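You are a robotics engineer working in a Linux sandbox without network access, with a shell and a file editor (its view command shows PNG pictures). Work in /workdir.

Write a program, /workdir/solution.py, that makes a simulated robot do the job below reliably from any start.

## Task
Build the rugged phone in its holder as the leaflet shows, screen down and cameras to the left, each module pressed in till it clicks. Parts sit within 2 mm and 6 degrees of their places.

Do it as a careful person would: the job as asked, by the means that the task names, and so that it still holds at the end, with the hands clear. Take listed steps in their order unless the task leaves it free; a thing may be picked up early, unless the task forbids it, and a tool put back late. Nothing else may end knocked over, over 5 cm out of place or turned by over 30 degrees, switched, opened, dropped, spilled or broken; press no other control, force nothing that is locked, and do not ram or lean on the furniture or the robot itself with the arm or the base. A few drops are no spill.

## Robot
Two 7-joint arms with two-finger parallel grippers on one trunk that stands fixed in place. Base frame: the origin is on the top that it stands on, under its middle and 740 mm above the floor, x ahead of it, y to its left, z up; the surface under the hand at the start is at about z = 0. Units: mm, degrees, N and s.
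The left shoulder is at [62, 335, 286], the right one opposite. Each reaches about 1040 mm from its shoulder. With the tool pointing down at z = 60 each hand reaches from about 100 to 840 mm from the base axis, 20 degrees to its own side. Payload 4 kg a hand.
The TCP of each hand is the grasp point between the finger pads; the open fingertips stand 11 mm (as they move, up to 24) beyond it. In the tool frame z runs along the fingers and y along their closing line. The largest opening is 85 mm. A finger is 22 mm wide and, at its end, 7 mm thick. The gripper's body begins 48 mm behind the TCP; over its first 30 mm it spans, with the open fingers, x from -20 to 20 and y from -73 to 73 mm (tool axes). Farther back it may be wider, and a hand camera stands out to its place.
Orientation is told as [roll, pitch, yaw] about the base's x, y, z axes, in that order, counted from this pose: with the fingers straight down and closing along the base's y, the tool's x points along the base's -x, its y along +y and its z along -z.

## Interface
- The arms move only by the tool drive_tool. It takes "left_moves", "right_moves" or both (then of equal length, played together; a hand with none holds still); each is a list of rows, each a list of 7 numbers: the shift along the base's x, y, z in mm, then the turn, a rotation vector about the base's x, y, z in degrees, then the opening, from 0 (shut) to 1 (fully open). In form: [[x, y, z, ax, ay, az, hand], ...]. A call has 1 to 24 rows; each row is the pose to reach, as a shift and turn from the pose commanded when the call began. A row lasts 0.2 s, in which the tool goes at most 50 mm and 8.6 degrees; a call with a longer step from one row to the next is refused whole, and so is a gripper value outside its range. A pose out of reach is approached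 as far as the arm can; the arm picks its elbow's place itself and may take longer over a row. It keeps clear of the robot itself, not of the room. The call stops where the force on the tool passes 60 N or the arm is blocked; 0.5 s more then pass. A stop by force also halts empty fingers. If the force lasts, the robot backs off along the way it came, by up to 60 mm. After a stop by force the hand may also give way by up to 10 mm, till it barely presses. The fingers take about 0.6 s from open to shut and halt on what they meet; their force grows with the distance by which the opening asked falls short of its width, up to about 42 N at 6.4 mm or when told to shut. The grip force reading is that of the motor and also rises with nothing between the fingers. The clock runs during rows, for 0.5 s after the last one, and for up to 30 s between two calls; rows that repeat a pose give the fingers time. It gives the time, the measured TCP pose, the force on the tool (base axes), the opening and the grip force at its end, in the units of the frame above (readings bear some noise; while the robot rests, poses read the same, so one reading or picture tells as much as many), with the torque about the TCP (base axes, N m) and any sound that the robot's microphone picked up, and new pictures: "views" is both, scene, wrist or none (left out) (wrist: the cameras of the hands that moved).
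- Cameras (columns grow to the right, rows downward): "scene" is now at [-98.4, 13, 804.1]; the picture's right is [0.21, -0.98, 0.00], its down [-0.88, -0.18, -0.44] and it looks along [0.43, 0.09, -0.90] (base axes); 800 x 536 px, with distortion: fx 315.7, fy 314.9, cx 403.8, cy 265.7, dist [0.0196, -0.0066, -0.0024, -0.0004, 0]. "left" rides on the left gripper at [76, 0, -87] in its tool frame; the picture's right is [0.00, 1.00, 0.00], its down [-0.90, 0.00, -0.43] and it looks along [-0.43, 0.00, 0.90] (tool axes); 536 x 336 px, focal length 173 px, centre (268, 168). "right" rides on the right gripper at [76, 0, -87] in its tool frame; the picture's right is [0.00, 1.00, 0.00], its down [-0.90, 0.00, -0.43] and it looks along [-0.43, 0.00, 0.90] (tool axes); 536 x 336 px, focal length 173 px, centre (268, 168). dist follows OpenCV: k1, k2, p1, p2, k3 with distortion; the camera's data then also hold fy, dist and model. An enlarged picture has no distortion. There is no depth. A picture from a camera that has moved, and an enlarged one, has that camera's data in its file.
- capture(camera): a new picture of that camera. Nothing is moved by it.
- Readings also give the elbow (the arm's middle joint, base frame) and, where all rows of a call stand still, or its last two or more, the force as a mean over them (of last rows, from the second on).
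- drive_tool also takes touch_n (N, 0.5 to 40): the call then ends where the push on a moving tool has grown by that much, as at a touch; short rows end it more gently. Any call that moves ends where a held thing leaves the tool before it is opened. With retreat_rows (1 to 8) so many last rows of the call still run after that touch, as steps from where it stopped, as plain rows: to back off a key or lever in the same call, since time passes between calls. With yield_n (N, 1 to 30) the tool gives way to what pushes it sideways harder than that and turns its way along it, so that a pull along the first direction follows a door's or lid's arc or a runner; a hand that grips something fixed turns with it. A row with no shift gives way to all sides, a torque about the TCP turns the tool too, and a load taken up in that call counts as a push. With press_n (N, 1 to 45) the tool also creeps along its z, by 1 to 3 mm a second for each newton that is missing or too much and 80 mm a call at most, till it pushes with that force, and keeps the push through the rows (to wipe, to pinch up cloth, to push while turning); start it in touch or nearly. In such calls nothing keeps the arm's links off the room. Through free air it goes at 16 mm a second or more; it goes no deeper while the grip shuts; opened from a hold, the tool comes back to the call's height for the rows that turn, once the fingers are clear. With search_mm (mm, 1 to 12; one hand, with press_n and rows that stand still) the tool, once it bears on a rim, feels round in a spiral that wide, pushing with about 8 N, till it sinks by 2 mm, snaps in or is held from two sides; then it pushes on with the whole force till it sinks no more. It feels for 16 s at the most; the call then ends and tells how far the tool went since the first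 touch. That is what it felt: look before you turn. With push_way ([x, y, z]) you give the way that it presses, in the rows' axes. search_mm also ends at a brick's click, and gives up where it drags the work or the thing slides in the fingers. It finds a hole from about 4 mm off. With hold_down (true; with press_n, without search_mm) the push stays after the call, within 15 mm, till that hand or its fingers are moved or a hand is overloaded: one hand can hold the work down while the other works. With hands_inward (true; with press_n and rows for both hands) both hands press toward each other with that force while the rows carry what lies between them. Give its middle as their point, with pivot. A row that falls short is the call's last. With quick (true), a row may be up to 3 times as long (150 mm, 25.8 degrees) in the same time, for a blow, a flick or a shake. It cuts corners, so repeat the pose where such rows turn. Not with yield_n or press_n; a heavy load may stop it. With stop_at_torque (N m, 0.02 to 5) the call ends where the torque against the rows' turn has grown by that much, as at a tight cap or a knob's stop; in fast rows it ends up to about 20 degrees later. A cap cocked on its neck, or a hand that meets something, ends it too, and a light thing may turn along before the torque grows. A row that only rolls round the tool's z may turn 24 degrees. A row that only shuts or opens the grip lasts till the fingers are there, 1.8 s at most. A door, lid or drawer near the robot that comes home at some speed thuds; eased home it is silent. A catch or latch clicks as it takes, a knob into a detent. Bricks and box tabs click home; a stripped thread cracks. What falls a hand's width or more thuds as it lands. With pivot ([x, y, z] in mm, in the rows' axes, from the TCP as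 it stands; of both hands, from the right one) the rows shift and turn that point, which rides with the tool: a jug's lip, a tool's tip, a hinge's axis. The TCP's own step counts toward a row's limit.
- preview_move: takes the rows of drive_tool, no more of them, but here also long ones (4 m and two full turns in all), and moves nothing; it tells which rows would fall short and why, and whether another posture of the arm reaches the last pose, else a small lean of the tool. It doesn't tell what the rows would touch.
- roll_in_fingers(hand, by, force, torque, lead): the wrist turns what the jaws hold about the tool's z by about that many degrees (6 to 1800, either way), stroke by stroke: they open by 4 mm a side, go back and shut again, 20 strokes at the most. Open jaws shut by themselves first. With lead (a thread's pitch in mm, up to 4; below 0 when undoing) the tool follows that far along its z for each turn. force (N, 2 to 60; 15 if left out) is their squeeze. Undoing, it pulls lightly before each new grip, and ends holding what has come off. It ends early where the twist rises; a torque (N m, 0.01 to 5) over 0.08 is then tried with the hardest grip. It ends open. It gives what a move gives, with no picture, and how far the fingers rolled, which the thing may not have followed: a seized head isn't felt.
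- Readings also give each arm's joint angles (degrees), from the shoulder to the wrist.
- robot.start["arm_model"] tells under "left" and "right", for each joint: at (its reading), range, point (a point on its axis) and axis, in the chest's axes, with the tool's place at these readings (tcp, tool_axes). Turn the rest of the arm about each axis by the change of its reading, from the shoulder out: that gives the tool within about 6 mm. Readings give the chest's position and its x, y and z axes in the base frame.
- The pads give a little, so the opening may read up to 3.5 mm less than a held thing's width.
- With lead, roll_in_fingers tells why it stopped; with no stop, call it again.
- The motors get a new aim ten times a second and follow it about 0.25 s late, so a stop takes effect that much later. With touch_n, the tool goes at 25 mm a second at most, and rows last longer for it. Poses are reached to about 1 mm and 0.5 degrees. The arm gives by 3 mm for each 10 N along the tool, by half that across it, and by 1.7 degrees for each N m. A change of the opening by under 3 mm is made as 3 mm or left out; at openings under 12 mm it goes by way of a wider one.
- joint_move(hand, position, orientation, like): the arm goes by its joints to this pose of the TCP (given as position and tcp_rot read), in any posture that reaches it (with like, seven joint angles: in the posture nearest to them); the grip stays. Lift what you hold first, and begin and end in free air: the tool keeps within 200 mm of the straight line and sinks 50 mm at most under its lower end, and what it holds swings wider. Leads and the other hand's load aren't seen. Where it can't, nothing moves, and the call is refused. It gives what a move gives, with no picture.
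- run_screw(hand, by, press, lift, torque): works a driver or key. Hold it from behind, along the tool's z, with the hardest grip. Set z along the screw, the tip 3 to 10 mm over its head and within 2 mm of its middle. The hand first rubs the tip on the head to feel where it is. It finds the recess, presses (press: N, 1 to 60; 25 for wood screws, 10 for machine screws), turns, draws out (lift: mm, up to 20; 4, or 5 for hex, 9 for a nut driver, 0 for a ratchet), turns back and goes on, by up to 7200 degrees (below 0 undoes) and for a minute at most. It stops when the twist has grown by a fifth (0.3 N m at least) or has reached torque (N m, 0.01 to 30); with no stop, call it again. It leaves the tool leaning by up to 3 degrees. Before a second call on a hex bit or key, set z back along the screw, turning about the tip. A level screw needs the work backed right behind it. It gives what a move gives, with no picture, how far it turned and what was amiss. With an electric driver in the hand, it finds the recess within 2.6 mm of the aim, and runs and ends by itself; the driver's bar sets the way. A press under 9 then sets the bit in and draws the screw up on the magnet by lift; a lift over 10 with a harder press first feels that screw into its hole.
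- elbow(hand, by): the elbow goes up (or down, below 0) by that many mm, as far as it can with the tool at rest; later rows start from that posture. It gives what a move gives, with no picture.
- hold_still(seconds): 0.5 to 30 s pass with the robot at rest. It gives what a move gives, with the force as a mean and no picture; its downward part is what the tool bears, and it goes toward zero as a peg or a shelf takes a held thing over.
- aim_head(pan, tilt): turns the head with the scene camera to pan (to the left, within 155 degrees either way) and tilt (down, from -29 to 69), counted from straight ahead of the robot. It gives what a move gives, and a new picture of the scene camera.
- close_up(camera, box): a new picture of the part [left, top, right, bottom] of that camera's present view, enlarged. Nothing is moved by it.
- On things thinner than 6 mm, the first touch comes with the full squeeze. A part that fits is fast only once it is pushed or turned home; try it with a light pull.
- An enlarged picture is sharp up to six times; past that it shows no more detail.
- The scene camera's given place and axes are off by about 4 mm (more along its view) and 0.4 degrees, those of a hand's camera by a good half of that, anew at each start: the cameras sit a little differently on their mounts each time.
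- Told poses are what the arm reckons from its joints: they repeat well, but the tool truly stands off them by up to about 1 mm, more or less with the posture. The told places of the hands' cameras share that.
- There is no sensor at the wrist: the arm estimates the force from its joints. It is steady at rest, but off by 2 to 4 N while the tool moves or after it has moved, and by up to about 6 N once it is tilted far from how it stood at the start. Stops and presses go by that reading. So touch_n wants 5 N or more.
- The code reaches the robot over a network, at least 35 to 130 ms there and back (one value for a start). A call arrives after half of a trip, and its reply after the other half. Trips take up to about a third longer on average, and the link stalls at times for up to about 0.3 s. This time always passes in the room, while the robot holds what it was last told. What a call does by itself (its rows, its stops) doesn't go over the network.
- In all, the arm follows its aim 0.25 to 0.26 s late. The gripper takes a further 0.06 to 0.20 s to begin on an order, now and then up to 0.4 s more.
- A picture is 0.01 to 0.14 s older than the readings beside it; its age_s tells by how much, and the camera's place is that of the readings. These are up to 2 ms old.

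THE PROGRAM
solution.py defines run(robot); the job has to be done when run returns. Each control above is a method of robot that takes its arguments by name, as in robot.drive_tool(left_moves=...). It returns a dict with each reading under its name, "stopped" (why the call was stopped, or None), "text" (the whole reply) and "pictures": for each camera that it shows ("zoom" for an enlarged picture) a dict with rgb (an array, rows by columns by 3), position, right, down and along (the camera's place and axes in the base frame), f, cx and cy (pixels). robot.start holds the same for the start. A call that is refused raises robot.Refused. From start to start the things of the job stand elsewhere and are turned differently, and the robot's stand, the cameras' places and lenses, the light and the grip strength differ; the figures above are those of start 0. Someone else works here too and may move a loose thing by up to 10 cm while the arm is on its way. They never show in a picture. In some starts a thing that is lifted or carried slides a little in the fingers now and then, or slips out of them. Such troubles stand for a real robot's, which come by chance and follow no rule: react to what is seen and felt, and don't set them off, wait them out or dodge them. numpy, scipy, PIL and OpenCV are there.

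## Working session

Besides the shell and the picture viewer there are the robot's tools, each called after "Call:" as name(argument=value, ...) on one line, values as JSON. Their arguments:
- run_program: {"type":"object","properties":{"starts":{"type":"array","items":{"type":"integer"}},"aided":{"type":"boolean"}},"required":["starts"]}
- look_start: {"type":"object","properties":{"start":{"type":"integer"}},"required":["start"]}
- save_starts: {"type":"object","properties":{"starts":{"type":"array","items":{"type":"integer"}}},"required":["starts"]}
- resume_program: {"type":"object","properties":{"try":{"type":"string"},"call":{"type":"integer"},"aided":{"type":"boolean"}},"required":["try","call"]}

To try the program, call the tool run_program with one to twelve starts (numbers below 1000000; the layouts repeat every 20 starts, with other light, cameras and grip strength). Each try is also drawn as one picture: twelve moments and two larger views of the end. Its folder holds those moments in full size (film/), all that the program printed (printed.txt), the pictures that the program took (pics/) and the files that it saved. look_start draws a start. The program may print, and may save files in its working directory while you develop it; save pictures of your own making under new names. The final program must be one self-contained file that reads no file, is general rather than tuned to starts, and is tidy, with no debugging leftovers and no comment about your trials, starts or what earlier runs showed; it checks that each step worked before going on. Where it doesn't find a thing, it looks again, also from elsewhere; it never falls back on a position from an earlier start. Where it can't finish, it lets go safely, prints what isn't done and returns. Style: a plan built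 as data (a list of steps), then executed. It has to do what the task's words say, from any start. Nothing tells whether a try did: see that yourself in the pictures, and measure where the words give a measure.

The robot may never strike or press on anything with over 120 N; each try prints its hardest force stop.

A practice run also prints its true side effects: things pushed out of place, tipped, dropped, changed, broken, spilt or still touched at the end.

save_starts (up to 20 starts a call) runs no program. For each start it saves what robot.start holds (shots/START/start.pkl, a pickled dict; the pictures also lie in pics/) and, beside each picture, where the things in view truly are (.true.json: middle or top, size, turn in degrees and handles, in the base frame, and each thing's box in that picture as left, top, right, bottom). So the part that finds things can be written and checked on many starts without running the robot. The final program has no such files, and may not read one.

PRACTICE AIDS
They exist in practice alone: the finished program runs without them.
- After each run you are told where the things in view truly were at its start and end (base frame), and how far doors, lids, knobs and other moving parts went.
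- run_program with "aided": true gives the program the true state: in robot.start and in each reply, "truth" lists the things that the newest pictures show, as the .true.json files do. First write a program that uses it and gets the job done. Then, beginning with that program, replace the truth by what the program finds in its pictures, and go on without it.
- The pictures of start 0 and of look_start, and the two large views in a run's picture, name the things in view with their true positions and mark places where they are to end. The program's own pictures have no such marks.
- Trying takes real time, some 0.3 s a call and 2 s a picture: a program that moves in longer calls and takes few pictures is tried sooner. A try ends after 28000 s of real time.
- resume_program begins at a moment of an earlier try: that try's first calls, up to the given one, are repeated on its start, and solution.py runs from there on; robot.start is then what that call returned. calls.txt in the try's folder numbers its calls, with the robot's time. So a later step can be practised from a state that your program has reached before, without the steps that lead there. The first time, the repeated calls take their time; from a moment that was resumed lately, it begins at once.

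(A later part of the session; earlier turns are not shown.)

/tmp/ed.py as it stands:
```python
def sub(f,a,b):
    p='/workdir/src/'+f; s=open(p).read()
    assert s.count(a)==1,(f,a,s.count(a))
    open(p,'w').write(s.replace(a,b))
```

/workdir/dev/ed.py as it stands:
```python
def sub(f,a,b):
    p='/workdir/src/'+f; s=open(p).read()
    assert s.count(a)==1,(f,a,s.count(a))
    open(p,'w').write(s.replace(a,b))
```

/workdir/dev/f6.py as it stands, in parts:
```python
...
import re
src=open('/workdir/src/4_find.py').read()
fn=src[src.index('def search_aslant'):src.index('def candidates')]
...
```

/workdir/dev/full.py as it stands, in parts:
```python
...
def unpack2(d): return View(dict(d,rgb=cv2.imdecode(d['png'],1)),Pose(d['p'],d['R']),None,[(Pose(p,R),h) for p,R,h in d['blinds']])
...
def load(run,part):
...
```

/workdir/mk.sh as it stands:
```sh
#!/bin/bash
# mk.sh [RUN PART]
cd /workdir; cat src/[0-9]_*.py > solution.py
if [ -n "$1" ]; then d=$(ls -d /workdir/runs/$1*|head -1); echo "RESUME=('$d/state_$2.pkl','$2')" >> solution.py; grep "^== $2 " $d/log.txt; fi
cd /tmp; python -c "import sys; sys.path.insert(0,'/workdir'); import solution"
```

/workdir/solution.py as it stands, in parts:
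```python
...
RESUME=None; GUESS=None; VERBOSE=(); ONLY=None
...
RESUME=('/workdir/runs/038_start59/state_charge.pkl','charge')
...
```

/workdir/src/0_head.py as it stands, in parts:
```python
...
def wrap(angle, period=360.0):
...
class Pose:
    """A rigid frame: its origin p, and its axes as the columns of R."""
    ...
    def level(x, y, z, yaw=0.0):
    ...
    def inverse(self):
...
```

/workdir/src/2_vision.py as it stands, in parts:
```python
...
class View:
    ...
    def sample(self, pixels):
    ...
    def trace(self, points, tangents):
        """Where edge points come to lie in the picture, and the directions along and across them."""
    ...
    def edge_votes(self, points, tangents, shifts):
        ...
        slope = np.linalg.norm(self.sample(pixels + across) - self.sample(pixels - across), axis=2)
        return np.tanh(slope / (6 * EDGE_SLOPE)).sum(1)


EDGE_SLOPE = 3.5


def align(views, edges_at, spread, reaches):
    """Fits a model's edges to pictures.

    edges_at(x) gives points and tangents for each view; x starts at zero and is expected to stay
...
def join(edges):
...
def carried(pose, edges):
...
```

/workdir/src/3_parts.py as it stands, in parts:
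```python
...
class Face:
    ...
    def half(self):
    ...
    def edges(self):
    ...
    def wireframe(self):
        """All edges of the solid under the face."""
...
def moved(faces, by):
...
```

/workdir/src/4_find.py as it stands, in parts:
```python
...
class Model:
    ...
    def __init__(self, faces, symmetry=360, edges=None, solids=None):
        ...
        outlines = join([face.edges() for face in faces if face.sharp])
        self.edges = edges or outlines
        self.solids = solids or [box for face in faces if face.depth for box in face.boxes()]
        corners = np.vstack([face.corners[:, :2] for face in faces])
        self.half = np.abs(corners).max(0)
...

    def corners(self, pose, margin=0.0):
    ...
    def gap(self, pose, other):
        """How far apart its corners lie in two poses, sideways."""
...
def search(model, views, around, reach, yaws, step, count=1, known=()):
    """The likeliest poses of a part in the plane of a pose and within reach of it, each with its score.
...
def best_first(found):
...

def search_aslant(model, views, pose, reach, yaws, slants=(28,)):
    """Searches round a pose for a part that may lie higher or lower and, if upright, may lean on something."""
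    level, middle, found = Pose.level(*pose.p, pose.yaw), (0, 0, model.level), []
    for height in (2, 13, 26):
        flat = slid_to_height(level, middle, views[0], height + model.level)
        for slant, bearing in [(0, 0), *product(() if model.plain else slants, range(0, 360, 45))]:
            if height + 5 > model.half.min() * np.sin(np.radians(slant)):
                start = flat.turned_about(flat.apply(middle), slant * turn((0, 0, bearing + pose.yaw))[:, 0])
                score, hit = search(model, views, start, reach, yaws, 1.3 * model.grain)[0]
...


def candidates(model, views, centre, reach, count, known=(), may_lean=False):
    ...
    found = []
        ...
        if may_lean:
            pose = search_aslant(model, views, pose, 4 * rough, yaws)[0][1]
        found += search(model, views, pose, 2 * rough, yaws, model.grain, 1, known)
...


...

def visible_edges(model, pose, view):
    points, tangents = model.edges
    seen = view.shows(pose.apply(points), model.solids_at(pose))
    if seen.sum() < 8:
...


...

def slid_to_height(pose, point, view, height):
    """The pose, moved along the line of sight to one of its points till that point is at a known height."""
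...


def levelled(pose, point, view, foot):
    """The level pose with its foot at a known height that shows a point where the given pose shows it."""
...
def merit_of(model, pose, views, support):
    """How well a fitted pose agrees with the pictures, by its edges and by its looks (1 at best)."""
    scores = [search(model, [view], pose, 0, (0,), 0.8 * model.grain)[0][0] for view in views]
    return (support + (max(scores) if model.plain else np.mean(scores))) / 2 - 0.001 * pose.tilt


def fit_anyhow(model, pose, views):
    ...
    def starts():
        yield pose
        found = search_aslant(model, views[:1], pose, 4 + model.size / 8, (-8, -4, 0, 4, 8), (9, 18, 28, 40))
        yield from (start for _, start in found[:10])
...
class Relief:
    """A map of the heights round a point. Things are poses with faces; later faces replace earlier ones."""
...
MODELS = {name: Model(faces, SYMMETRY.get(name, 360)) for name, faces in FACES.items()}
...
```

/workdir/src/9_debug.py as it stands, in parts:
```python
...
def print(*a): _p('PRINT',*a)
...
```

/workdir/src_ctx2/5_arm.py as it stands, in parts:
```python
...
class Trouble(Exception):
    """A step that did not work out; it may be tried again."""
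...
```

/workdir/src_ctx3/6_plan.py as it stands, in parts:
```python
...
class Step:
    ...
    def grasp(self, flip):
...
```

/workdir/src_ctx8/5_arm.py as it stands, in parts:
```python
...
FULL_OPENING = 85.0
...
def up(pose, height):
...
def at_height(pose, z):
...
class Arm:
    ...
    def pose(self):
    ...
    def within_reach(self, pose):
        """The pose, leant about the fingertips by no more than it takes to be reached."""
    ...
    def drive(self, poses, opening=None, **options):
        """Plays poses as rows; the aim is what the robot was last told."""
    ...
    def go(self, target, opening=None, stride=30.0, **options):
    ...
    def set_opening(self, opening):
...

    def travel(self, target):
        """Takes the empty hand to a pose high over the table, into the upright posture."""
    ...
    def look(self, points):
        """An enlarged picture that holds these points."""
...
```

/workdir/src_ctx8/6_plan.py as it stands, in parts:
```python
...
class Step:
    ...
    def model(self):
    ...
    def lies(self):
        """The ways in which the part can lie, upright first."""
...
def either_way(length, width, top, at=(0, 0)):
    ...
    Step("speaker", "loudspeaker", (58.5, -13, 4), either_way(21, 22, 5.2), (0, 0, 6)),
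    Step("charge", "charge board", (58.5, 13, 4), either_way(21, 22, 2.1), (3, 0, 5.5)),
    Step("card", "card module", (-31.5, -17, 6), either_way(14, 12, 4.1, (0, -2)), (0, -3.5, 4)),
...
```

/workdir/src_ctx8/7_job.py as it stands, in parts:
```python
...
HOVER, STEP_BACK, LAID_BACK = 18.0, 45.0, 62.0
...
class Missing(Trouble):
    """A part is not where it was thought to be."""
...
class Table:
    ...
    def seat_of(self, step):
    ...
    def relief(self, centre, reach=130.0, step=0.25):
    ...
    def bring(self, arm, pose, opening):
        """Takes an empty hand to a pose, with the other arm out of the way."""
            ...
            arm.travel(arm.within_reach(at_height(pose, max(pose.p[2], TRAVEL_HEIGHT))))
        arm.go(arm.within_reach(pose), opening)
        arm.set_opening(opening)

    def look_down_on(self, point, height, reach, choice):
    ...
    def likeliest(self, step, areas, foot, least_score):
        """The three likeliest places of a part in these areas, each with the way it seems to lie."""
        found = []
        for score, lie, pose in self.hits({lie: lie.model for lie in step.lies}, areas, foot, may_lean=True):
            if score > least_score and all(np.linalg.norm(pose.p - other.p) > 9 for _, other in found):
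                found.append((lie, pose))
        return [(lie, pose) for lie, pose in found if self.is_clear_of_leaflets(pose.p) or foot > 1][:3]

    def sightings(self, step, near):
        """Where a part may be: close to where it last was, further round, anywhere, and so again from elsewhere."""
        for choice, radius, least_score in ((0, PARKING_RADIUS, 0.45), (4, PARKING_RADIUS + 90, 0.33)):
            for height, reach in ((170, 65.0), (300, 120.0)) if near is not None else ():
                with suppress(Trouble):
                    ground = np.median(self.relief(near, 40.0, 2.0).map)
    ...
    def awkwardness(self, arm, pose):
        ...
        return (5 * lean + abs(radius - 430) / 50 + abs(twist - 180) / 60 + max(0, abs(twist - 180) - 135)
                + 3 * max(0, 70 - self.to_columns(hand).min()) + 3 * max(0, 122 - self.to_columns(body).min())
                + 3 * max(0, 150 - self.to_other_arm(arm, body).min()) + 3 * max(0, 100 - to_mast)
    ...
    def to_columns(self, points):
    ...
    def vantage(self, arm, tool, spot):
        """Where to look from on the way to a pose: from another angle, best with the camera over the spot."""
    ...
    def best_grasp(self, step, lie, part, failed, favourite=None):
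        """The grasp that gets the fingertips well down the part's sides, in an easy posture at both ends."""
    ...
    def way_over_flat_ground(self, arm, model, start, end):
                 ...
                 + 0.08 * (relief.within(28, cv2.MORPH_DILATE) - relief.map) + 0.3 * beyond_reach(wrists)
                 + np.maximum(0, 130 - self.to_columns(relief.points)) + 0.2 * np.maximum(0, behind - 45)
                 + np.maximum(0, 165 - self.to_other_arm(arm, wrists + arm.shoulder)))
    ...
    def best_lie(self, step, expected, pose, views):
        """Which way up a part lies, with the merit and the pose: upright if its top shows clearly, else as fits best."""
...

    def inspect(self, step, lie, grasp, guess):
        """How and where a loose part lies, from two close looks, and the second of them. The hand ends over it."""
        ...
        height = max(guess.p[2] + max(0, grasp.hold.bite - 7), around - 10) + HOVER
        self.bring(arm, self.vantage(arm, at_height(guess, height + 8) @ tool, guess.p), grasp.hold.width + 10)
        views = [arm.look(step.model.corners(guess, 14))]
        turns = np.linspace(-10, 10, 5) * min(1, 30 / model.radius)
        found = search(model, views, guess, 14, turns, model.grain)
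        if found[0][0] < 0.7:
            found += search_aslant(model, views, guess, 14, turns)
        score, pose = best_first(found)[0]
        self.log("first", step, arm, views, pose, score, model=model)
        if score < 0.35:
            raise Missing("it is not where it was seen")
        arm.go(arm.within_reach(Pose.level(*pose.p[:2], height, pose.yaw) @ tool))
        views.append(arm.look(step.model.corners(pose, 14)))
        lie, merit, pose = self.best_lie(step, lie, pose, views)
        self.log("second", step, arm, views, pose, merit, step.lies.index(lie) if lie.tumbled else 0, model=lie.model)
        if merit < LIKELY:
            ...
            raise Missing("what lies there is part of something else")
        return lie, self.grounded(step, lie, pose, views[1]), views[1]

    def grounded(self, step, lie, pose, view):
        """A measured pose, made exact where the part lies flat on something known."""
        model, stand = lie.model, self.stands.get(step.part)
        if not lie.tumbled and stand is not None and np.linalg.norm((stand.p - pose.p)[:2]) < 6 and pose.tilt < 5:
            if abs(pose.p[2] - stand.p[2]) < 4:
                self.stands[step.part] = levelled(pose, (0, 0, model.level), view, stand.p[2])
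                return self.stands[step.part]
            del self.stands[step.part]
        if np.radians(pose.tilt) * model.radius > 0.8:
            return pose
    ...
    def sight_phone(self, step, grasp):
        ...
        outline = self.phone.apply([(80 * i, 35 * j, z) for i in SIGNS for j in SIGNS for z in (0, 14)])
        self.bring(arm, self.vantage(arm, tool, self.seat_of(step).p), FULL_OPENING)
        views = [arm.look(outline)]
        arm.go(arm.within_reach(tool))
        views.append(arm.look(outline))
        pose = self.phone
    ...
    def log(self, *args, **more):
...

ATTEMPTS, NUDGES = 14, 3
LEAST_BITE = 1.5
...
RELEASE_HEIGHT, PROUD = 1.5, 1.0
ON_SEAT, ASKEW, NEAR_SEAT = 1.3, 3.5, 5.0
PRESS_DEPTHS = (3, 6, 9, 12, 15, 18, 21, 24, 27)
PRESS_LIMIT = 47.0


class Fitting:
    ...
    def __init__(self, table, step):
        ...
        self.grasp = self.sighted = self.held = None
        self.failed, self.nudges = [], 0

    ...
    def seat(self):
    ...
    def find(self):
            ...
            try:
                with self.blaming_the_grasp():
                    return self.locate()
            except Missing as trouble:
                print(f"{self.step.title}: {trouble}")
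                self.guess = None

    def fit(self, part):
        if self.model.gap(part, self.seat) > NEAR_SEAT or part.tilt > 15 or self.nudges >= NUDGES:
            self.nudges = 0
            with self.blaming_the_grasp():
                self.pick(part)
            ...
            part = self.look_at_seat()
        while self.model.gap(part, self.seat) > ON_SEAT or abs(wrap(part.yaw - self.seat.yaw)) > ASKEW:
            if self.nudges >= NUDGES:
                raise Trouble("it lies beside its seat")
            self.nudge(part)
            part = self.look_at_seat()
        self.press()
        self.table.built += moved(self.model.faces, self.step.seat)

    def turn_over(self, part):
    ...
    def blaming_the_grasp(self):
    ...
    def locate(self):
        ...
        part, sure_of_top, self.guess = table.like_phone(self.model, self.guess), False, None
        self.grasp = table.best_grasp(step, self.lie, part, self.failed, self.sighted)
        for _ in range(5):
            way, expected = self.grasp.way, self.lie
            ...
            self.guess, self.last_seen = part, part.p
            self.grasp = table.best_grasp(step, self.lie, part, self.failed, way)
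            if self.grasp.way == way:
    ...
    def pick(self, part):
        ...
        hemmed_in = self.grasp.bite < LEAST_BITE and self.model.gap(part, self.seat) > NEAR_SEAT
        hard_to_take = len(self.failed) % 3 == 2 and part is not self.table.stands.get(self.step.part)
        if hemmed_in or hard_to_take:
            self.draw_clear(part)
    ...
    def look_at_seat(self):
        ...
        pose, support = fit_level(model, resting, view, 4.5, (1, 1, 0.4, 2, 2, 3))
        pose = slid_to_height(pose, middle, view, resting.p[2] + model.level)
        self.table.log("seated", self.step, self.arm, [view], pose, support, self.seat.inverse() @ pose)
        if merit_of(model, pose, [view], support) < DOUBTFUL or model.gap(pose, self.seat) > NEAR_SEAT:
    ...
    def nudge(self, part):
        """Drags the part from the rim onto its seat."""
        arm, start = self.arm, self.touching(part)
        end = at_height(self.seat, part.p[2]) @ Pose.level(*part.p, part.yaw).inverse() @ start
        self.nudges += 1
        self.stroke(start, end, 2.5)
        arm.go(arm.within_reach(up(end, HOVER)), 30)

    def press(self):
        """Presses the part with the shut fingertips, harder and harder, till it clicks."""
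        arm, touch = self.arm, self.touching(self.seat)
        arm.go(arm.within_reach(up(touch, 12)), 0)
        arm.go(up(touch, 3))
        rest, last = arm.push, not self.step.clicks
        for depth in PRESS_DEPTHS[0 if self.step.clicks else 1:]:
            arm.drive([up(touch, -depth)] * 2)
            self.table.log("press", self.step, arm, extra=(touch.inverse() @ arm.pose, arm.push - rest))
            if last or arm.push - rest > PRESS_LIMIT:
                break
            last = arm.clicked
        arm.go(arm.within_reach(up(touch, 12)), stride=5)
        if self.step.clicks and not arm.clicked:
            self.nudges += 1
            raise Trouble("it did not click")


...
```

Call:
resume_program(try="038_start59", call=304)

```text
start 59: the program ran to its end; ended at 502 s after 12 calls; force stops 0; side effects: none; picture: runs/042_start59/film.png
truly, at the start (base frame, mm): screen frame middle [234.0, 30.0, 16.0], turned -84.0 degrees; earpiece middle [302.0, 348.0, 16.0], turned -91.0 degrees; antenna block middle [369.0, 303.0, 16.0], turned -91.0 degrees; main board middle [272.0, -240.0, 16.0], turned -60.0 degrees; charge board middle [363.0, 355.0, 16.0], turned -80.0 degrees; loudspeaker middle [256.0, 186.0, 16.0], turned -83.0 degrees; copper shield middle [374.0, 251.0, 15.0], turned -86.0 degrees; card module middle [251.0, 238.0, 15.0], turned -79.0 degrees; large camera middle [307.0, 296.0, 17.0], turned -85.0 degrees; medium camera middle [240.0, 342.0, 16.0], turned -91.0 degrees; small camera middle [380.0, 199.0, 16.0], turned -84.0 degrees; phone cell middle [199.0, -281.0, 17.0], turned -61.0 degrees; charging coil middle [233.0, -349.0, 14.0], turned -58.0 degrees; red power link middle [313.0, 239.0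, 17.0], turned -84.0 degrees; orange bridge ribbon middle [316.0, -334.0, 17.0], turned -62.0 degrees; green back cover middle [485.0, -42.0, 7.0], turned -97.0 degrees
truly, at the end (base frame, mm): screen frame middle [373.0, -20.0, 23.0], turned -90.0 degrees; vibration coin motor middle [355.0, 47.0, 26.0], turned -97.0 degrees; earpiece middle [373.0, 47.0, 27.0], turned -90.0 degrees; antenna block middle [391.0, 47.0, 27.0], turned -90.0 degrees; main board middle [373.0, 15.0, 27.0], turned -90.0 degrees; charge board middle [386.0, -79.0, 27.0], turned -89.0 degrees; loudspeaker middle [360.0, -79.0, 27.0], turned -90.0 degrees; copper shield middle [374.0, 251.0, 15.0], turned -86.0 degrees; card module middle [251.0, 238.0, 15.0], turned -79.0 degrees; large camera middle [307.0, 296.0, 17.0], turned -85.0 degrees; medium camera middle [240.0, 342.0, 16.0], turned -91.0 degrees; phone cell middle [199.0, -281.0, 17.0], turned -61.0 degrees; charging coil middle [233.0, -349.0, 14.0], turned -58.0 degrees; red power link middle [313.0, 239.0, 17.0], turned -84.0 degrees; orange bridge ribbon middle [316.0, -334.0, 17.0], turned -62.0 degrees; green back cover middle [485.0, -42.0, 7.0], turned -97.0 degrees
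```

```bash
cd /workdir && cat $(ls -d runs/*|tail -1)/log.txt | cut -c1-250; grep -h "^board press\|^coil press" runs/038*/log.txt | cut -c1-140 | sort
```

```text
== charge call 271 real 0
490 charge seated l (386.8 -78.1 25.00 y-88.6 t0.6) s=0.92 [-0.50 0.10 1.00 | 0.5 -0.2 1.4] 
charge press [0.6 1.3] -0.1:4 0.1:9 0.8:14 0.9:18 1.0:24 
HEARD snap call 280 ['run', '<lambda>', '_co', 'drive']
charge press [0.8 2.0] 1.2:30snap 
502 charge seated l (387.2 -78.4 25.00 y-88.7 t1.0) s=0.97 [-0.21 0.52 1.00 | 1.0 -0.2 1.3] 
board press [0.1 -0.3] -1.0:8 -1.0:14 -0.9:20 -0.8:26 -0.7:32 0.2:36snap 0.3:43 
board press [0.1 -0.8] -1.0:10 -0.9:18 -0.8:26 -0.7:33 -0.1:38snap 0.3:45 
board press [0.2 -0.7] -1.4:11 -1.3:18 -1.2:26 -1.0:33 -0.2:40snap -0.2:47 
board press [0.3 -0.4] -1.1:12 -1.0:19 0.0:25snap 0.1:33 
board press [0.3 -0.9] -1.1:8 -1.0:15 -0.9:21 -0.8:27 -0.7:33 0.4:39snap 0.5:45 
board press [0.3 0.4] -1.3:8 -1.3:14 -1.2:20 -1.0:26 -0.1:30snap -0.1:36 
board press [0.4 -0.3] -1.3:12 -1.2:18 -0.9:25 -0.1:32snap 0.1:38 
board press [0.4 -1.0] -0.9:10 -0.8:17 -0.6:25 -0.5:30 0.2:38snap 0.3:45 
board press [0.5 -0.8] -1.0:8 -0.8:16 0.3:22snap 0.3:30 
board press [0.7 -0.9] -1.0:7 -0.8:14 0.2:19snap 0.2:26 
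board press [0.7 0.6] -1.2:8 -1.1:14 -1.0:20 -0.9:25 -0.7:31 0.1:36snap 0.1:41 
board press [0.8 0.3] -1.9:9 -1.8:15 -1.8:20 -1.6:26 -0.9:29snap -0.9:36 
coil press [-0.4 -0.1] -0.6:6 -0.4:11 -0.1:17 1.0:22snap 1.1:27 
coil press [-0.6 -0.7] -0.4:7 -0.2:11 0.8:17snap 0.9:23 
coil press [0.1 0.2] -0.5:4 -0.2:10 0.0:16 0.0:22 0.1:28 1.0:32snap 1.1:37 
coil press [0.2 0.4] -1.2:10 -0.9:17 -0.7:22 0.4:28snap 0.5:35 
coil press [0.3 0.2] -0.5:6 -0.4:11 -0.2:17 0.0:23 0.9:26snap 0.9:33 
coil press [0.3 0.5] -0.7:8 -0.5:12 -0.4:18 -0.2:25 0.9:31snap 1.0:37 
coil press [0.4 0.2] -0.4:8 -0.1:15 1.0:20snap 1.1:27 
coil press [0.4 0.4] -0.3:8 0.0:15 1.3:20snap 1.5:27 
coil press [0.6 0.2] -0.5:9 -0.3:14 0.7:20snap 0.9:26 
coil press [0.6 0.5] -0.5:8 -0.2:14 0.0:21 0.9:27snap 1.0:34 
coil press [0.9 0.6] -0.6:6 -0.3:12 -0.1:18 1.0:24snap 1.1:30 
```

```bash
cd /workdir/dev && python - <<'E'
from ed import sub
sub('6_plan.py','either_way(21, 22, 2.1), (3, 0, 5.5))','either_way(21, 22, 2.1), (-8, -1, 3.4))')
sub('2_vision.py','''        return np.tanh(slope / (6 * EDGE_SLOPE)).sum(1)
''','''        return np.tanh(slope / (6 * EDGE_SLOPE)).sum(1)

    def edge_agreement(self, points, tangents):
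        """How much more the picture changes across the edge points than along them, however faint it is."""
        pixels, along, across = self.trace(points, tangents)
        steps = np.array([across, 3 * along])
        over, by = np.linalg.norm(self.sample(pixels + steps) - self.sample(pixels - steps), axis=2)
        return np.mean((over - by) / (over + by + 3 * EDGE_SLOPE))
''')
sub('4_find.py','''        self.edges = edges or outlines
''','''        self.edges = edges or outlines
        self.wireframe = join([outlines, *[face.wireframe() for face in faces if face.depth]])
''')
sub('4_find.py','''def visible_edges(model, pose, view):
    points, tangents = model.edges
''','''def visible_edges(model, pose, view, edges=None):
    points, tangents = edges or model.edges
''')
sub('4_find.py','''def slid_to_height(''','''def best_yaw(model, pose, view):
    """The pose, turned till the sides of the part run along the picture's edges. Round marks cannot tell that."""
    reach = min(45, model.symmetry / 2, 300 / model.radius)
    return max((pose @ Pose.level(0, 0, 0, yaw) for yaw in np.linspace(-reach, reach, 91)),
               key=lambda turned: view.edge_agreement(*carried(turned, visible_edges(model, turned, view, model.wireframe))))


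def slid_to_height(''')
sub('4_find.py','''    return (support + (max(scores) if model.plain else np.mean(scores))) / 2 - 0.001 * pose.tilt''',
'''    return (support + max(scores)) / 2 - 0.001 * pose.tilt''')
sub('4_find.py','''by its edges and by its looks (1 at best)."""''','''by its edges and by its looks in the better one (1 at best)."""''')
E
cat > y4.py <<'E'
from full import *
import collections
for name in ('seated','second'):
  D=collections.defaultdict(list); t0=time.time()
  for r in pickle.load(open(f'/tmp/{name}.pkl','rb')):
    if r.get('nth'): continue
    m=MODELS[r['part']]; v=unpack2(r['views'][-1]); pose=Pose(r['p'],r['R'])
    try: D[r['part']].append(wrap(best_yaw(m,pose,v).yaw-pose.yaw))
    except Trouble: pass
  for k,v in D.items(): print('%-9s'%k,' '.join('%2.0f'%x for x in v))
  print(time.time()-t0)
E
python y4.py
```

```text
antenna    0  0  0  0  0  0  0  0  0  0  0  0  0  1  0  0  0
earpiece   0  0 -2  1  0  0  0  0  0  0  0  0  0  0  0  0  0
motor     -0  0  0  0 -0 -0 -0 -0  0  0 -0  0 -0  0 -0 -0  0
board      0  0  0 -0  0 -0  0  0  0  0 -0  0  0  0  0  0 -0
speaker    0  0 -0 -0  0 -0  0  0  0 -0 -0 -0  0  0 -0  0  0
charge     0  0 -0  0  0  0  0  0  0 -0 -0  0  0 -0  0  0
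card       0  0  0  0 -1  0  0  0  0 -1  0  0  0  0  0  0
shield    -1  0  0  0  0  0  0  0  0  0  0  0  0  0  0  0
small     -2  4  1  0 -1 -7  0  1  0  0 -1  2  0  0 -1  1
medium     0  0 -1  1 -1  1  0  0  0  0 -1  1  0  2 -1  0
large      1  1  1  0  0  0 -1  1  0  1  1  1  1  1  0  1
cell       1 -1 -1 -0 -0  0 -1  0  0  0  0  0  0  0  0  0  0
ribbon    -0  0 -0  0 -0  0  0  0 -0  0  0 -0  0 -0  0  0
link       0  0  1  0  0  0  1  0 -1  0  0  0  0  0  0  0
coil       0  0  0  0 -0  0  0  0 -0  0  0 -0  0  0  0  0
cover      0  0  0  0  0  0 -0 -0 -0 -0  0  0  0  0  0  0
grip       0  0  0  0  0  0  0  0  0  0  0  0  0  0  0  0  0
reader    -0 -1 -0  0  0 -0 -0  0  0 -0 -1  0  0  0  0  0
window     0  0  0  0  0  0  0  0  0  0  0  0  0  0  0
frame      0  0  0  0  0  0 -0 -0 -0  0  0  0 -0  0 -0  0
13.642322063446045
frame      0  0 -0  0  0 -0  0 -0 -0  0  0  0 -0  0 -0  0  0
antenna    0  0  0  0  0  0  0  0  0  0  0  0  0  0  1  0  1
earpiece   0  0  0  0 -1  0  0  0  0  0  0  0  1  0  0  0  0
motor      0 -0  0  0 -0  0 -0 -0 -0  0 -0  0 -0 -0 -0 -0 -0
board      0  0  0 -0  0 -0  0  0 -0  0 -0  0  0  0  0  0 -0
speaker    0  0  0  0  0  0  0  0  0  0 -0  0  0  0  0  0  0
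charge     0 -0  0  0  0  1  0  0  0  0 -0  0  0 -0  0  0 -0
card       0 -1  0  0  0 -1  1  0  0  0  0  0  0  0  0  0
shield     0  0  0  0  0  0  0  0  0  0  0  0  0  0  0  0
small      0  0  1  0  0  0  0  0  0  0  0  0  0  0 -1  0
medium     0  0  0  0  0  0  0  0  0  1  0  0  0  0  0  0
large     -1  0  0  0 -1  0  0  0 -1  0  0  1  0  0  0  0
cell       0  1  0 -0 -0 -0  0  0  0  0  0 -0  0  0 -0  0
ribbon    -0  0  0  0 -0  0 -0 -0  0  0  0 -0  0  0  0  0
link       0  1  0  0  0  0  1  0  0 -1  0  0  0  0  0  0
coil       0  0  0 -0  0  0  0  0 -1  0 -0  0  0  0  0  0
cover      0  0  0  0  0  0 -0 -0 -0  0 -0  0  0 -0  0  0
grip       0  0  0  0  0  0  0  0  0  0  0  0  0  0 -0  0
reader     0 -0  0  0  0  0 -0  0  0  0 -0 -0 -0 -1  0 -0
window     0  0  0  0  0  0  0  0  0  0  0  0  0  0  0  0
13.727023363113403
```

```bash
cd /workdir/dev && python - <<'E'
from ed import sub
# search heights
sub('4_find.py','''def search_aslant(model, views, pose, reach, yaws, slants=(28,)):
    """Searches round a pose for a part that may lie higher or lower and, if upright, may lean on something."""
    level, middle, found = Pose.level(*pose.p, pose.yaw), (0, 0, model.level), []
    for height in (2, 13, 26):
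        flat = slid_to_height(level, middle, views[0], height + model.level)
        for slant, bearing in [(0, 0), *product(() if model.plain else slants, range(0, 360, 45))]:
            if height + 5 > model.half.min() * np.sin(np.radians(slant)):
''','''def could_rest(model, pose, known):
    """Whether the known things there are about as high as the foot of the part."""
    ground = Relief(known, pose.p, model.radius + 4, 2.0).map
    return ground.min() - 8 < pose.p[2] < ground.max() + 9


def search_aslant(model, views, pose, reach, yaws, known=(), slants=(28,)):
    """Searches round a pose for a part that may lie higher or lower and, if upright, may lean on something."""
    level, middle, found = Pose.level(*pose.p, pose.yaw), (0, 0, model.level), []
    flats = [slid_to_height(level, middle, views[0], height + model.level) for height in (2, 13, 26, 37)]
    for flat in [flat for flat in flats if known and could_rest(model, flat, known)] or flats:
        for slant, bearing in [(0, 0), *product(() if model.plain else slants, range(0, 360, 45))]:
            if flat.p[2] + 5 > model.half.min() * np.sin(np.radians(slant)):
''')
sub('4_find.py','pose = search_aslant(model, views, pose, 4 * rough, yaws)[0][1]','pose = search_aslant(model, views, pose, 4 * rough, yaws, known)[0][1]')
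sub('4_find.py','(-8, -4, 0, 4, 8), (9, 18, 28, 40))','(-8, -4, 0, 4, 8), slants=(9, 18, 28, 40))')
# columns
sub('7_job.py','3 * max(0, 70 - self.to_columns(hand).min())','3 * max(0, 84 - self.to_columns(hand).min())')
sub('7_job.py','+ np.maximum(0, 130 - self.to_columns(relief.points)) +','+ 0.01 * np.maximum(0, 190 - self.to_columns(relief.points)) ** 2 +')
# seat guess
sub('7_job.py','''        """Where a part may be: close to where it last was, further round, anywhere, and so again from elsewhere."""
''','''        """Where a part may be: close to where it last was, further round, anywhere, and so again from elsewhere."""
        if near is not None and np.linalg.norm((near - self.seat_of(step).p)[:2]) < 30:
            yield step.lies[0], up(self.seat_of(step), PROUD)
''')
# inspect
sub('7_job.py','''    def inspect(self, step, lie, grasp, guess):''','''    def glimpse(self, model, view, guess):
        """The score and the rough pose of what looks most like a part near a guess, and the picture."""
        turns = np.linspace(-10, 10, 5) * min(1, 30 / model.radius)
        found = search(model, [view], guess, 14, turns, model.grain)
        if found[0][0] < 0.7:
            found += search_aslant(model, [view], guess, 14, turns, self.things)
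        return *best_first(found)[0], view

    def inspect(self, step, lie, grasp, guess):''')
sub('7_job.py','''        self.bring(arm, self.vantage(arm, at_height(guess, height + 8) @ tool, guess.p), grasp.hold.width + 10)
        views = [arm.look(step.model.corners(guess, 14))]
        turns = np.linspace(-10, 10, 5) * min(1, 30 / model.radius)
        found = search(model, views, guess, 14, turns, model.grain)
        if found[0][0] < 0.7:
            found += search_aslant(model, views, guess, 14, turns)
        score, pose = best_first(found)[0]
        self.log("first", step, arm, views, pose, score, model=model)
        if score < 0.35:
            raise Missing("it is not where it was seen")
        arm.go(arm.within_reach(Pose.level(*pose.p[:2], height, pose.yaw) @ tool))
        views.append(arm.look(step.model.corners(pose, 14)))
        lie, merit, pose = self.best_lie(step, lie, pose, views)
''','''        self.bring(arm, self.vantage(arm, at_height(guess, height + 8) @ tool, guess.p), 0)
        score, pose, first = early = self.glimpse(model, arm.look(step.model.corners(guess, 14)), guess)
        self.log("first", step, arm, [first], pose, score, model=model)
        guess = Pose.level(*pose.p, pose.yaw) if score > 0.5 else guess
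        arm.stand_at(at_height(guess, height) @ tool, grasp.hold.width + 10)
        views = [first, arm.look(step.model.corners(guess, 14))]
        if score < 0.7:
            score, pose, first = best_first([early, self.glimpse(model, views[1], guess)])[0]
        if score < 0.35:
            raise Missing("it is not where it was seen")
        lie, merit, pose = self.best_lie(step, lie, pose, views if first is views[0] else views[::-1])
''')
sub('7_job.py','''        return lie, self.grounded(step, lie, pose, views[1]), views[1]
''','''        pose = self.grounded(step, lie, pose, views[1])
        return lie, pose if lie.tumbled else best_yaw(lie.model, pose, views[1]), views[1]
''')
sub('7_job.py','''        arm.go(arm.within_reach(pose), opening)
        arm.set_opening(opening)
''','''        arm.stand_at(pose, opening)
''')
sub('5_arm.py','''    def travel(self, target):''','''    def stand_at(self, pose, opening):
        """Goes to a pose and waits till the hand and the fingers are at rest."""
        self.go(self.within_reach(pose), opening)
        self.set_opening(opening)

    def travel(self, target):''')
sub('7_job.py','''        self.bring(arm, self.vantage(arm, tool, self.seat_of(step).p), FULL_OPENING)
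        views = [arm.look(outline)]
        arm.go(arm.within_reach(tool))
''','''        self.bring(arm, self.vantage(arm, up(tool, 6), self.seat_of(step).p), 0)
        views = [arm.look(outline)]
        arm.stand_at(tool, FULL_OPENING)
''')
sub('7_job.py','''        hard_to_take = len(self.failed) % 3 == 2 and part is not self.table.stands.get(self.step.part)
''','''        hard_to_take = len(self.failed) % 3 == 2 and not self.table.is_on_stand(self.step, part)
''')
sub('7_job.py','''        model, stand = lie.model, self.stands.get(step.part)
        if not lie.tumbled and stand is not None and np.linalg.norm((stand.p - pose.p)[:2]) < 6 and pose.tilt < 5:
            if abs(pose.p[2] - stand.p[2]) < 4:
                self.stands[step.part] = levelled(pose, (0, 0, model.level), view, stand.p[2])
                return self.stands[step.part]
            del self.stands[step.part]
''','''        model = lie.model
        if not lie.tumbled and self.is_on_stand(step, pose):
            self.stands[step.part] = levelled(pose, (0, 0, model.level), view, self.stands[step.part].p[2])
            return self.stands[step.part]
        if not lie.tumbled and self.is_on_stand(step, pose, leeway=np.inf):
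            del self.stands[step.part]
''')
sub('7_job.py','''    def grounded(self,''','''    def is_on_stand(self, step, pose, leeway=4.0):
        """Whether a part lies level where the survey saw it, and within some leeway of the height assumed there."""
        if step.part not in self.stands:
            return False
        x, y, z = pose.p - self.stands[step.part].p
        return np.hypot(x, y) < 6 and abs(z) < leeway and pose.tilt < 5

    def grounded(self,''')
# unseen
sub('7_job.py','self.failed, self.nudges = [], 0','self.failed, self.vain_looks, self.nudges = [], [], 0')
sub('7_job.py','''            try:
                with self.blaming_the_grasp():
                    return self.locate()
            except Missing as trouble:
                print(f"{self.step.title}: {trouble}")
                self.guess = None
''','''            place = self.guess.p
            try:
                with self.blaming_the_grasp():
                    return self.locate()
            except Missing as trouble:
                print(f"{self.step.title}: {trouble}")
                self.vain_looks.append((place, self.grasp))
                self.guess = None
''')
sub('7_job.py','''        self.grasp = table.best_grasp(step, self.lie, part, self.failed, self.sighted)
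''','''        shunned = self.failed + [grasp for place, grasp in self.vain_looks if np.linalg.norm(place - part.p) < 20]
        self.grasp = table.best_grasp(step, self.lie, part, shunned, self.sighted)
''')
sub('7_job.py','table.best_grasp(step, self.lie, part, self.failed, way)','table.best_grasp(step, self.lie, part, shunned, way)')
# fit loop
sub('7_job.py','''        while self.model.gap(part, self.seat) > ON_SEAT or abs(wrap(part.yaw - self.seat.yaw)) > ASKEW:
            if self.nudges >= NUDGES:
                raise Trouble("it lies beside its seat")
            self.nudge(part)
            part = self.look_at_seat()
        self.press()
        self.table.built += moved(self.model.faces, self.step.seat)
''','''        while self.touches < TOUCHES:
            self.touches += 1
            if self.model.gap(part, self.seat) > ON_SEAT or abs(wrap(part.yaw - self.seat.yaw)) > ASKEW:
                self.nudge(part)
            elif self.press():
                self.table.built += moved(self.model.faces, self.step.seat)
                return
            self.arm.stand_at(up(self.touching(self.seat), HOVER), 30)
            part = self.look_at_seat()
        raise Trouble("it does not go into its seat")
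''')
sub('7_job.py','''part.tilt > 15 or self.nudges >= NUDGES:
            self.nudges = 0
''','''part.tilt > 15 or self.touches >= TOUCHES:
            self.touches = 0
''')
sub('7_job.py','self.failed, self.vain_looks, self.nudges = [], [], 0','self.failed, self.vain_looks, self.touches = [], [], 0')
sub('7_job.py','ATTEMPTS, NUDGES = 14, 3','ATTEMPTS, TOUCHES = 14, 5')
sub('7_job.py','''        arm, start = self.arm, self.touching(part)
        end = at_height(self.seat, part.p[2]) @ Pose.level(*part.p, part.yaw).inverse() @ start
        self.nudges += 1
        self.stroke(start, end, 2.5)
        arm.go(arm.within_reach(up(end, HOVER)), 30)
''','''        start = self.touching(part)
        end = at_height(self.seat, part.p[2]) @ Pose.level(*part.p, part.yaw).inverse() @ start
        self.stroke(start, end, 2.5)
''')
sub('7_job.py','''harder and harder, till it clicks."""
        arm, touch = self.arm, self.touching(self.seat)
        arm.go(arm.within_reach(up(touch, 12)), 0)
        arm.go(up(touch, 3))
        rest, last = arm.push, not self.step.clicks
        for depth in PRESS_DEPTHS[0 if self.step.clicks else 1:]:
            arm.drive([up(touch, -depth)] * 2)
            self.table.log("press", self.step, arm, extra=(touch.inverse() @ arm.pose, arm.push - rest))
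            if last or arm.push - rest > PRESS_LIMIT:
                break
            last = arm.clicked
        arm.go(arm.within_reach(up(touch, 12)), stride=5)
        if self.step.clicks and not arm.clicked:
            self.nudges += 1
            raise Trouble("it did not click")
''','''harder and harder, and tells whether it went home."""
        arm, touch = self.arm, self.touching(self.seat)
        arm.go(arm.within_reach(up(touch, 12)), 0)
        arm.go(up(touch, 3))
        depth, last = (PRESS_STRIDE, False) if self.step.clicks else (2 * PRESS_STRIDE, True)
        while depth < PRESS_DEPTH:
            arm.drive([up(touch, -depth)] * 2)
            self.table.log("press", self.step, arm, extra=(touch.inverse() @ arm.pose, arm.push))
            if last or arm.push > PRESS_LIMIT:
                break
            depth, last = depth + PRESS_STRIDE * (1 if arm.push < PRESS_LIMIT - 8 else 0.4), arm.clicked
        arm.go(arm.within_reach(up(touch, 12)), stride=5)
        return arm.clicked or not self.step.clicks
''')
sub('7_job.py','''PRESS_DEPTHS = (3, 6, 9, 12, 15, 18, 21, 24, 27)
PRESS_LIMIT = 47.0
''','''PRESS_STRIDE, PRESS_DEPTH = 3.0, 34.0     # of the aim; the arm gives by about this much
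PRESS_LIMIT = 50.0
''')
E
cd ..; ./mk.sh; cat dev/plansim.py | head -40
```

```text
import glob,pickle,sys,time
for _f in sorted(glob.glob('/workdir/src/[0-7]_*.py')): exec(compile(open(_f).read(),_f,'exec'))
import layouts
from det import NAME
TR=layouts.full()
class R: pass
for s in range(20):
    r=R(); r.start=pickle.load(open(f'/workdir/shots/{s}/start.pkl','rb'))
    arms=[Arm(r,h) for h in('left','right')]; j=Table(arms); t=TR[s]
    f=t.get('screen frame',np.array([250,0,-90.])); c=t.setdefault('green back cover',f+(200,0,0))
    yaw=(f[2]+c[2])/2
    v=turn((0,0,yaw))[:2,1]
    j.phone=Pose.level(*(f[:2]+v*125),20,yaw)
    o=[]; t0=time.time()
    for st in [x for x in PLAN if x.part not in('cover','frame')]:
        p=t[NAME[st.part]]; part=j.like_phone(st.model,Pose.level(*p[:2],0 if st.part=='cover' else 13,p[2]))
        j.stands={st.part:part}
        g=j.best_grasp(st,part,[]); arm=g.arm
        aw=j.awkwardness(arm,part@g.usual); aw2=j.awkwardness(arm,j.vantage(arm,up(part,26)@g.usual)); sp=j.awkwardness(arm,j.seat_of(st)@g.usual)
        if max(aw,aw2,sp)>14 or abs(g.pitch)>4 or g.hold is not st.holds[0]: o.append(f"{st.part}:{arm.side[0]}{g.hold.closing}{'*'*(g.hold is not st.holds[0])} p{g.pitch} [{aw:.0f} {aw2:.0f} {sp:.0f}]")
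        j.built+=moved(st.model.faces,st.seat)
    print(s,round(time.time()-t0),'; '.join(o))
```

```bash
cd /workdir/dev && python - <<'E'
from ed import sub
sub('7_job.py','''        pose = slid_to_height(pose, middle, view, resting.p[2] + model.level)
''','''        pose = best_yaw(model, slid_to_height(pose, middle, view, resting.p[2] + model.level), view)
''')
E
cd ..; grep -n "65[4-9]\.[0-9] s" runs/038_start52/calls.txt; ./mk.sh 038_start52 small; echo "ONLY='small'; GUESS=(339,181,27,-90)" >> solution.py
```

```text
427:427 654.5 s drive_tool
428:428 654.5 s close_up
429:429 656.2 s drive_tool
430:430 657.5 s drive_tool
431:431 657.6 s close_up
432:432 659.4 s drive_tool
== small call 397 real 779
```

Call:
resume_program(try="038_start52", call=431)

```text
start 52: the program ran to its end; ended at 700 s after 30 calls; force stops 0; side effects: none; picture: runs/043_start52/film.png
truly, at the start (base frame, mm): screen frame middle [184.0, 129.0, 16.0], turned -117.0 degrees; vibration coin motor middle [254.0, 420.0, 15.0], turned -77.0 degrees; earpiece middle [298.0, 488.0, 16.0], turned -80.0 degrees; antenna block middle [373.0, 457.0, 16.0], turned -79.0 degrees; main board middle [240.0, -42.0, 16.0], turned -87.0 degrees; charge board middle [357.0, 507.0, 16.0], turned -68.0 degrees; loudspeaker middle [286.0, 321.0, 16.0], turned -71.0 degrees; copper shield middle [388.0, 408.0, 15.0], turned -74.0 degrees; card module middle [270.0, 370.0, 15.0], turned -67.0 degrees; large camera middle [314.0, 439.0, 17.0], turned -74.0 degrees; small camera middle [404.0, 358.0, 16.0], turned -72.0 degrees; phone cell middle [156.0, -46.0, 17.0], turned -88.0 degrees; charging coil middle [156.0, -122.0, 14.0], turned -85.0 degrees; red power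 link middle [331.0, 383.0, 17.0], turned -73.0 degrees; orange bridge ribbon middle [237.0, -146.0, 17.0], turned -89.0 degrees; green back cover middle [416.0, 126.0, 7.0], turned -92.0 degrees
truly, at the end (base frame, mm): screen frame middle [323.0, 130.0, 23.0], turned -90.0 degrees; vibration coin motor middle [305.0, 198.0, 26.0], turned -74.0 degrees; earpiece middle [323.0, 198.0, 27.0], turned -90.0 degrees; antenna block middle [341.0, 198.0, 27.0], turned -90.0 degrees; main board middle [323.0, 166.0, 27.0], turned -90.0 degrees; charge board middle [336.0, 72.0, 27.0], turned -90.0 degrees; loudspeaker middle [310.0, 72.0, 27.0], turned -90.0 degrees; copper shield middle [340.0, 162.0, 28.0], turned -90.0 degrees; card module middle [306.0, 162.0, 28.0], turned -90.0 degrees; large camera middle [314.0, 439.0, 17.0], turned -74.0 degrees; small camera middle [339.0, 181.0, 29.0], turned -88.0 degrees; phone cell middle [156.0, -46.0, 17.0], turned -88.0 degrees; charging coil middle [156.0, -122.0, 14.0], turned -85.0 degrees; red power link middle [331.0, 383.0, 17.0], turned -73.0 degrees; orange bridge ribbon middle [237.0, -146.0, 17.0], turned -89.0 degrees; green back cover middle [416.0, 126.0, 7.0], turned -92.0 degrees
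```

```bash
cd /workdir && cat $(ls -d runs/*|tail -1)/log.txt | sed 's/Not fitted.*//' | cut -c1-250
```

```text
== small call 397 real 456
674 small phone l (323.7 129.8 21.04 y-89.8 t0.2) s=0.74  
676 small first l (339.4 181.0 27.00 y-95.0 t0.0) s=0.79  
679 small second l (339.9 180.8 28.10 y-95.4 t1.1) s=0.85 0 
687 small seated l (338.9 180.9 27.00 y-90.0 t1.0) s=0.90 [-0.01 -0.43 1.00 | -1.0 -0.3 -0.2] 
small press [0.4 0.2] -0.6:11 0.5:16snap 0.6:22 
PRINT Stopped at the medium camera: enough. 
END real 485
```

```bash
cd /workdir && ./mk.sh 038_start63 charge; echo "ONLY='card'" >> solution.py; python dev/ev.py 038_start59 window | head -12
```

```text
== charge call 250 real 559
## 038_start59 20 steps END real 1994
window call 899 real 1392
1382 window phone r (372.0 -20.7 21.00 y-89.6 t0.6) s=0.82  
1401 window first r (274.4 -396.0 13.00 y-55.1 t0.0) s=0.87  
1402 window second r (274.0 -395.7 13.85 y-55.8 t0.8) s=0.91 0 
1417 window gripped r  [0.06 1.67 25.20 | t3.9] u 4 28 w17.9 g20 F[0 1 0]
1430 window in hand r (371.8 30.7 48.12 y-89.4 t0.9) s=0.95 [-0.03 -0.36 -0.00 | 0.7 0.0 0.2] 
STOPPED 1435.4 drive_tool [carry_out, fit, place, settle, drive] stopped in row 3 (right hand): the held thing left the tool; the comma [array([375.,  30.,  66.])]
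PRINT camera window: the right arm did not finish a move: stopped in row 3 (right hand): the held thing left the tool; the commanded pose is now the measured one
HITS 7 [(2, 441, 97, 26, 60, 0, 0.6), (1, 300, -34, 13, 61, 0, 0.51), (1, 438, 103, 2, 61, 0, 0.49), (0, 370, 28, 26, 91, 0, 0.46)]
1472 window first r (436.5 92.6 2.00 y-125.0 t0.0) s=0.21  
PRINT camera window: it is not where it was seen
```

Call:
resume_program(try="038_start63", call=250)

```text
start 63: the program ran to its end; ended at 507 s after 88 calls; force stops 0; side effects: none; picture: runs/044_start63/film.png
truly, at the start (base frame, mm): screen frame middle [186.0, 244.0, 16.0], turned -81.0 degrees; vibration coin motor middle [309.0, 474.0, 15.0], turned -86.0 degrees; earpiece middle [363.0, 535.0, 16.0], turned -89.0 degrees; main board middle [290.0, -32.0, 16.0], turned -118.0 degrees; charge board middle [424.0, 544.0, 16.0], turned -77.0 degrees; loudspeaker middle [324.0, 371.0, 16.0], turned -80.0 degrees; copper shield middle [439.0, 441.0, 15.0], turned -84.0 degrees; card module middle [317.0, 423.0, 15.0], turned -76.0 degrees; large camera middle [371.0, 483.0, 17.0], turned -83.0 degrees; medium camera middle [302.0, 526.0, 16.0], turned -89.0 degrees; phone cell middle [216.0, 9.0, 17.0], turned -120.0 degrees; charging coil middle [176.0, -55.0, 14.0], turned -117.0 degrees; red power link middle [379.0, 426.0, 17.0], turned -82.0 degrees; orange bridge ribbon middle [232.0, -119.0, 17.0], turned -121.0 degrees; green back cover middle [430.0, 211.0, 7.0], turned -96.0 degrees; camera window middle [158.0, -116.0, 15.0], turned -115.0 degrees
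truly, at the end (base frame, mm): screen frame middle [323.0, 180.0, 23.0], turned -90.0 degrees; vibration coin motor middle [305.0, 247.0, 26.0], turned -82.0 degrees; earpiece middle [323.0, 247.0, 27.0], turned -90.0 degrees; main board middle [323.0, 215.0, 27.0], turned -90.0 degrees; charge board middle [336.0, 121.0, 27.0], turned -89.0 degrees; loudspeaker middle [310.0, 121.0, 27.0], turned -90.0 degrees; copper shield middle [439.0, 441.0, 15.0], turned -84.0 degrees; card module middle [306.0, 211.0, 28.0], turned -90.0 degrees; large camera middle [371.0, 483.0, 17.0], turned -83.0 degrees; medium camera middle [302.0, 526.0, 16.0], turned -89.0 degrees; phone cell middle [216.0, 9.0, 17.0], turned -120.0 degrees; charging coil middle [176.0, -55.0, 14.0], turned -117.0 degrees; red power link middle [379.0, 426.0, 17.0], turned -82.0 degrees; orange bridge ribbon middle [232.0, -119.0, 17.0], turned -121.0 degrees; green back cover middle [430.0, 211.0, 7.0], turned -96.0 degrees; camera window middle [158.0, -116.0, 15.0], turned -115.0 degrees
```

```bash
cd /workdir && cat > last.sh <<'E'
cat $(ls -d /workdir/runs/*|tail -1)/log.txt | grep -v ^survey | sed 's/Not fitted.*//' | cut -c1-${1:-200}
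E
chmod +x last.sh; ./last.sh; grep -n " 1435\.[0-9] s" runs/038_start59/calls.txt; cd dev;  N=6 python show.py 044 480 charge:phone:f charge:second:f; cd ..; cat > exp/lost.py <<'E'
_i9=_init2
def _init2(self,table,step):
    _i9(self,table,step)
    if step.part==RESUME[1]: self.last_seen=self.guess.p; self.guess=None
E
./mk.sh 038_start59 window; cat exp/lost.py >> solution.py; echo "GUESS=(375,30,45,-90)" >> solution.py
```

```text
== charge call 250 real 233
385 charge phone l (323.6 179.2 20.25 y-89.9 t0.2) s=0.84  
398 charge first l (424.2 544.2 13.00 y-78.0 t0.0) s=0.65  
401 charge second l (424.2 544.4 12.88 y-77.5 t2.0) s=0.85 0 
410 charge gripped l  [0.16 -2.77 24.30 | t29.8] u 30 31 w20.9 g18 F[0 2 1]
420 charge in hand l (335.9 120.2 38.87 y-90.2 t1.5) s=0.91 [0.27 -0.01 -0.01 | 0.4 -1.8 -0.4] 
426 charge down l  [-0.22 -0.18 0.38 | -0.3 -0.2 0.1] 4.42 w20.9 g18 F[0 2 1]
426 charge in hand l (336.8 120.9 28.02 y-90.0 t0.4) s=0.85 [0.00 0.04 -0.01 | 0.2 -0.2 0.1] 
429 charge seated l (336.4 121.8 25.00 y-89.1 t2.1) s=0.87 [-0.96 -0.23 1.00 | 1.5 1.5 0.8] 
charge press [0.1 0.5] -0.3:10 0.4:15 0.6:22 0.7:30 1.2:38snap 1.3:46 
== card call 293 real 284
453 card phone l (324.1 179.4 20.76 y-89.9 t0.2) s=0.86  
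460 card first l (317.2 423.1 13.00 y-75.4 t0.0) s=0.94  
463 card second l (317.5 423.3 14.09 y-76.1 t0.3) s=0.97 0 
477 card gripped l  [-0.14 -2.08 24.80 | t0.2] u 0 24 w13.9 g19 F[1 0 1]
483 card in hand l (307.1 210.6 38.72 y-89.9 t0.7) s=0.99 [-0.02 -0.00 -0.02 | -0.4 -0.2 -0.1] 
492 card down l  [-0.09 -0.16 0.40 | -0.2 -0.0 -0.0] 1.50 w13.9 g19 F[0 2 1]
492 card in hand l (306.9 210.8 27.38 y-90.0 t0.3) s=0.92 [0.01 -0.01 0.00 | 0.0 -0.1 -0.1] 
495 card seated l (306.8 210.8 27.00 y-90.2 t0.5) s=0.94 [0.05 -0.12 1.00 | -0.4 0.3 -0.2] 
card press [-0.2 -0.5] 0.7:8snap 0.9:15 
PRINT Stopped at the copper shield: enough. 
END real 339
930:930 1435.4 s drive_tool
== window call 899 real 1392
```

View /workdir/pics/a.png

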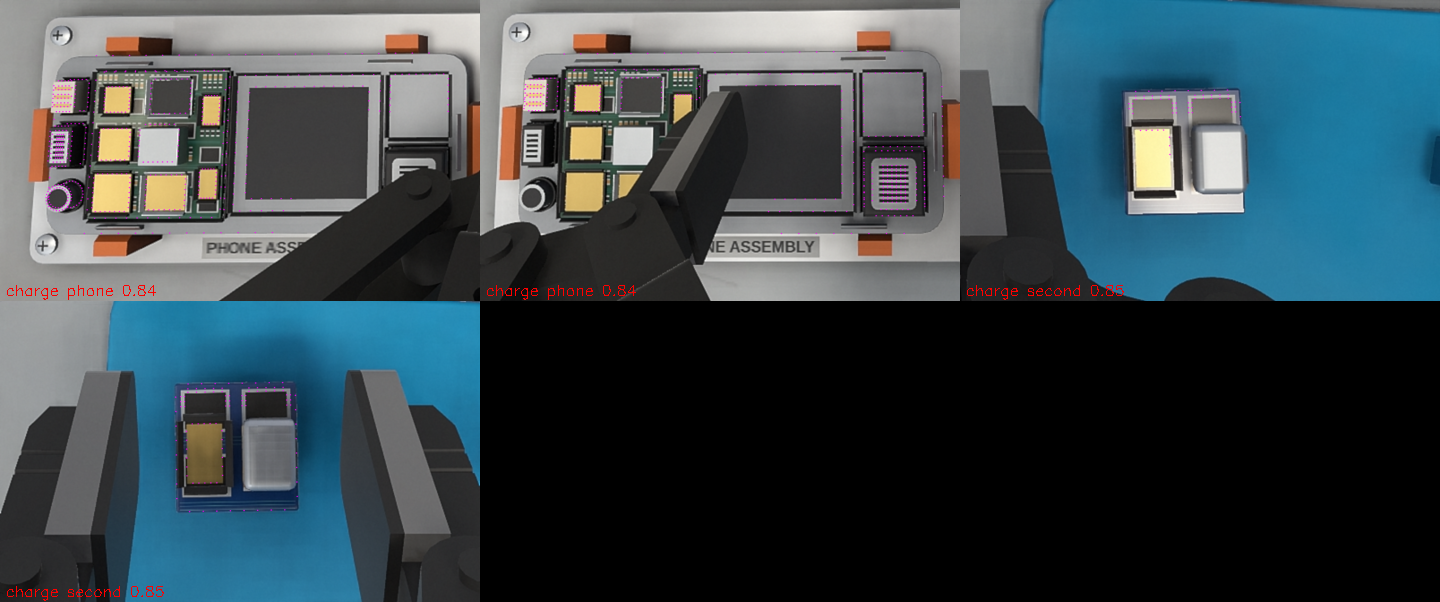

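```bash
cd /workdir/dev && python - <<'E'
from ed import sub
sub('7_job.py','''        """The three likeliest places of a part in these areas, each with the way it seems to lie."""
        found = []
        for score, lie, pose in self.hits({lie: lie.model for lie in step.lies}, areas, foot, may_lean=True):
''','''        """The likeliest places of a part in these areas, each with the way it seems to lie."""
        hits, found = self.hits({lie: lie.model for lie in step.lies}, areas, foot, may_lean=True), []
        for score, lie, pose in sorted(hits, key=lambda hit: 0.1 * hit[1].tumbled - hit[0]):
''')
sub('7_job.py','or foot > 1][:3]','or foot > 1][:4]')
E
cd ..; ./mk.sh 038_start59 window; cat exp/lost.py >> solution.py; echo "GUESS=(375,30,45,-90)" >> solution.py
```

```text
== window call 899 real 1392
```

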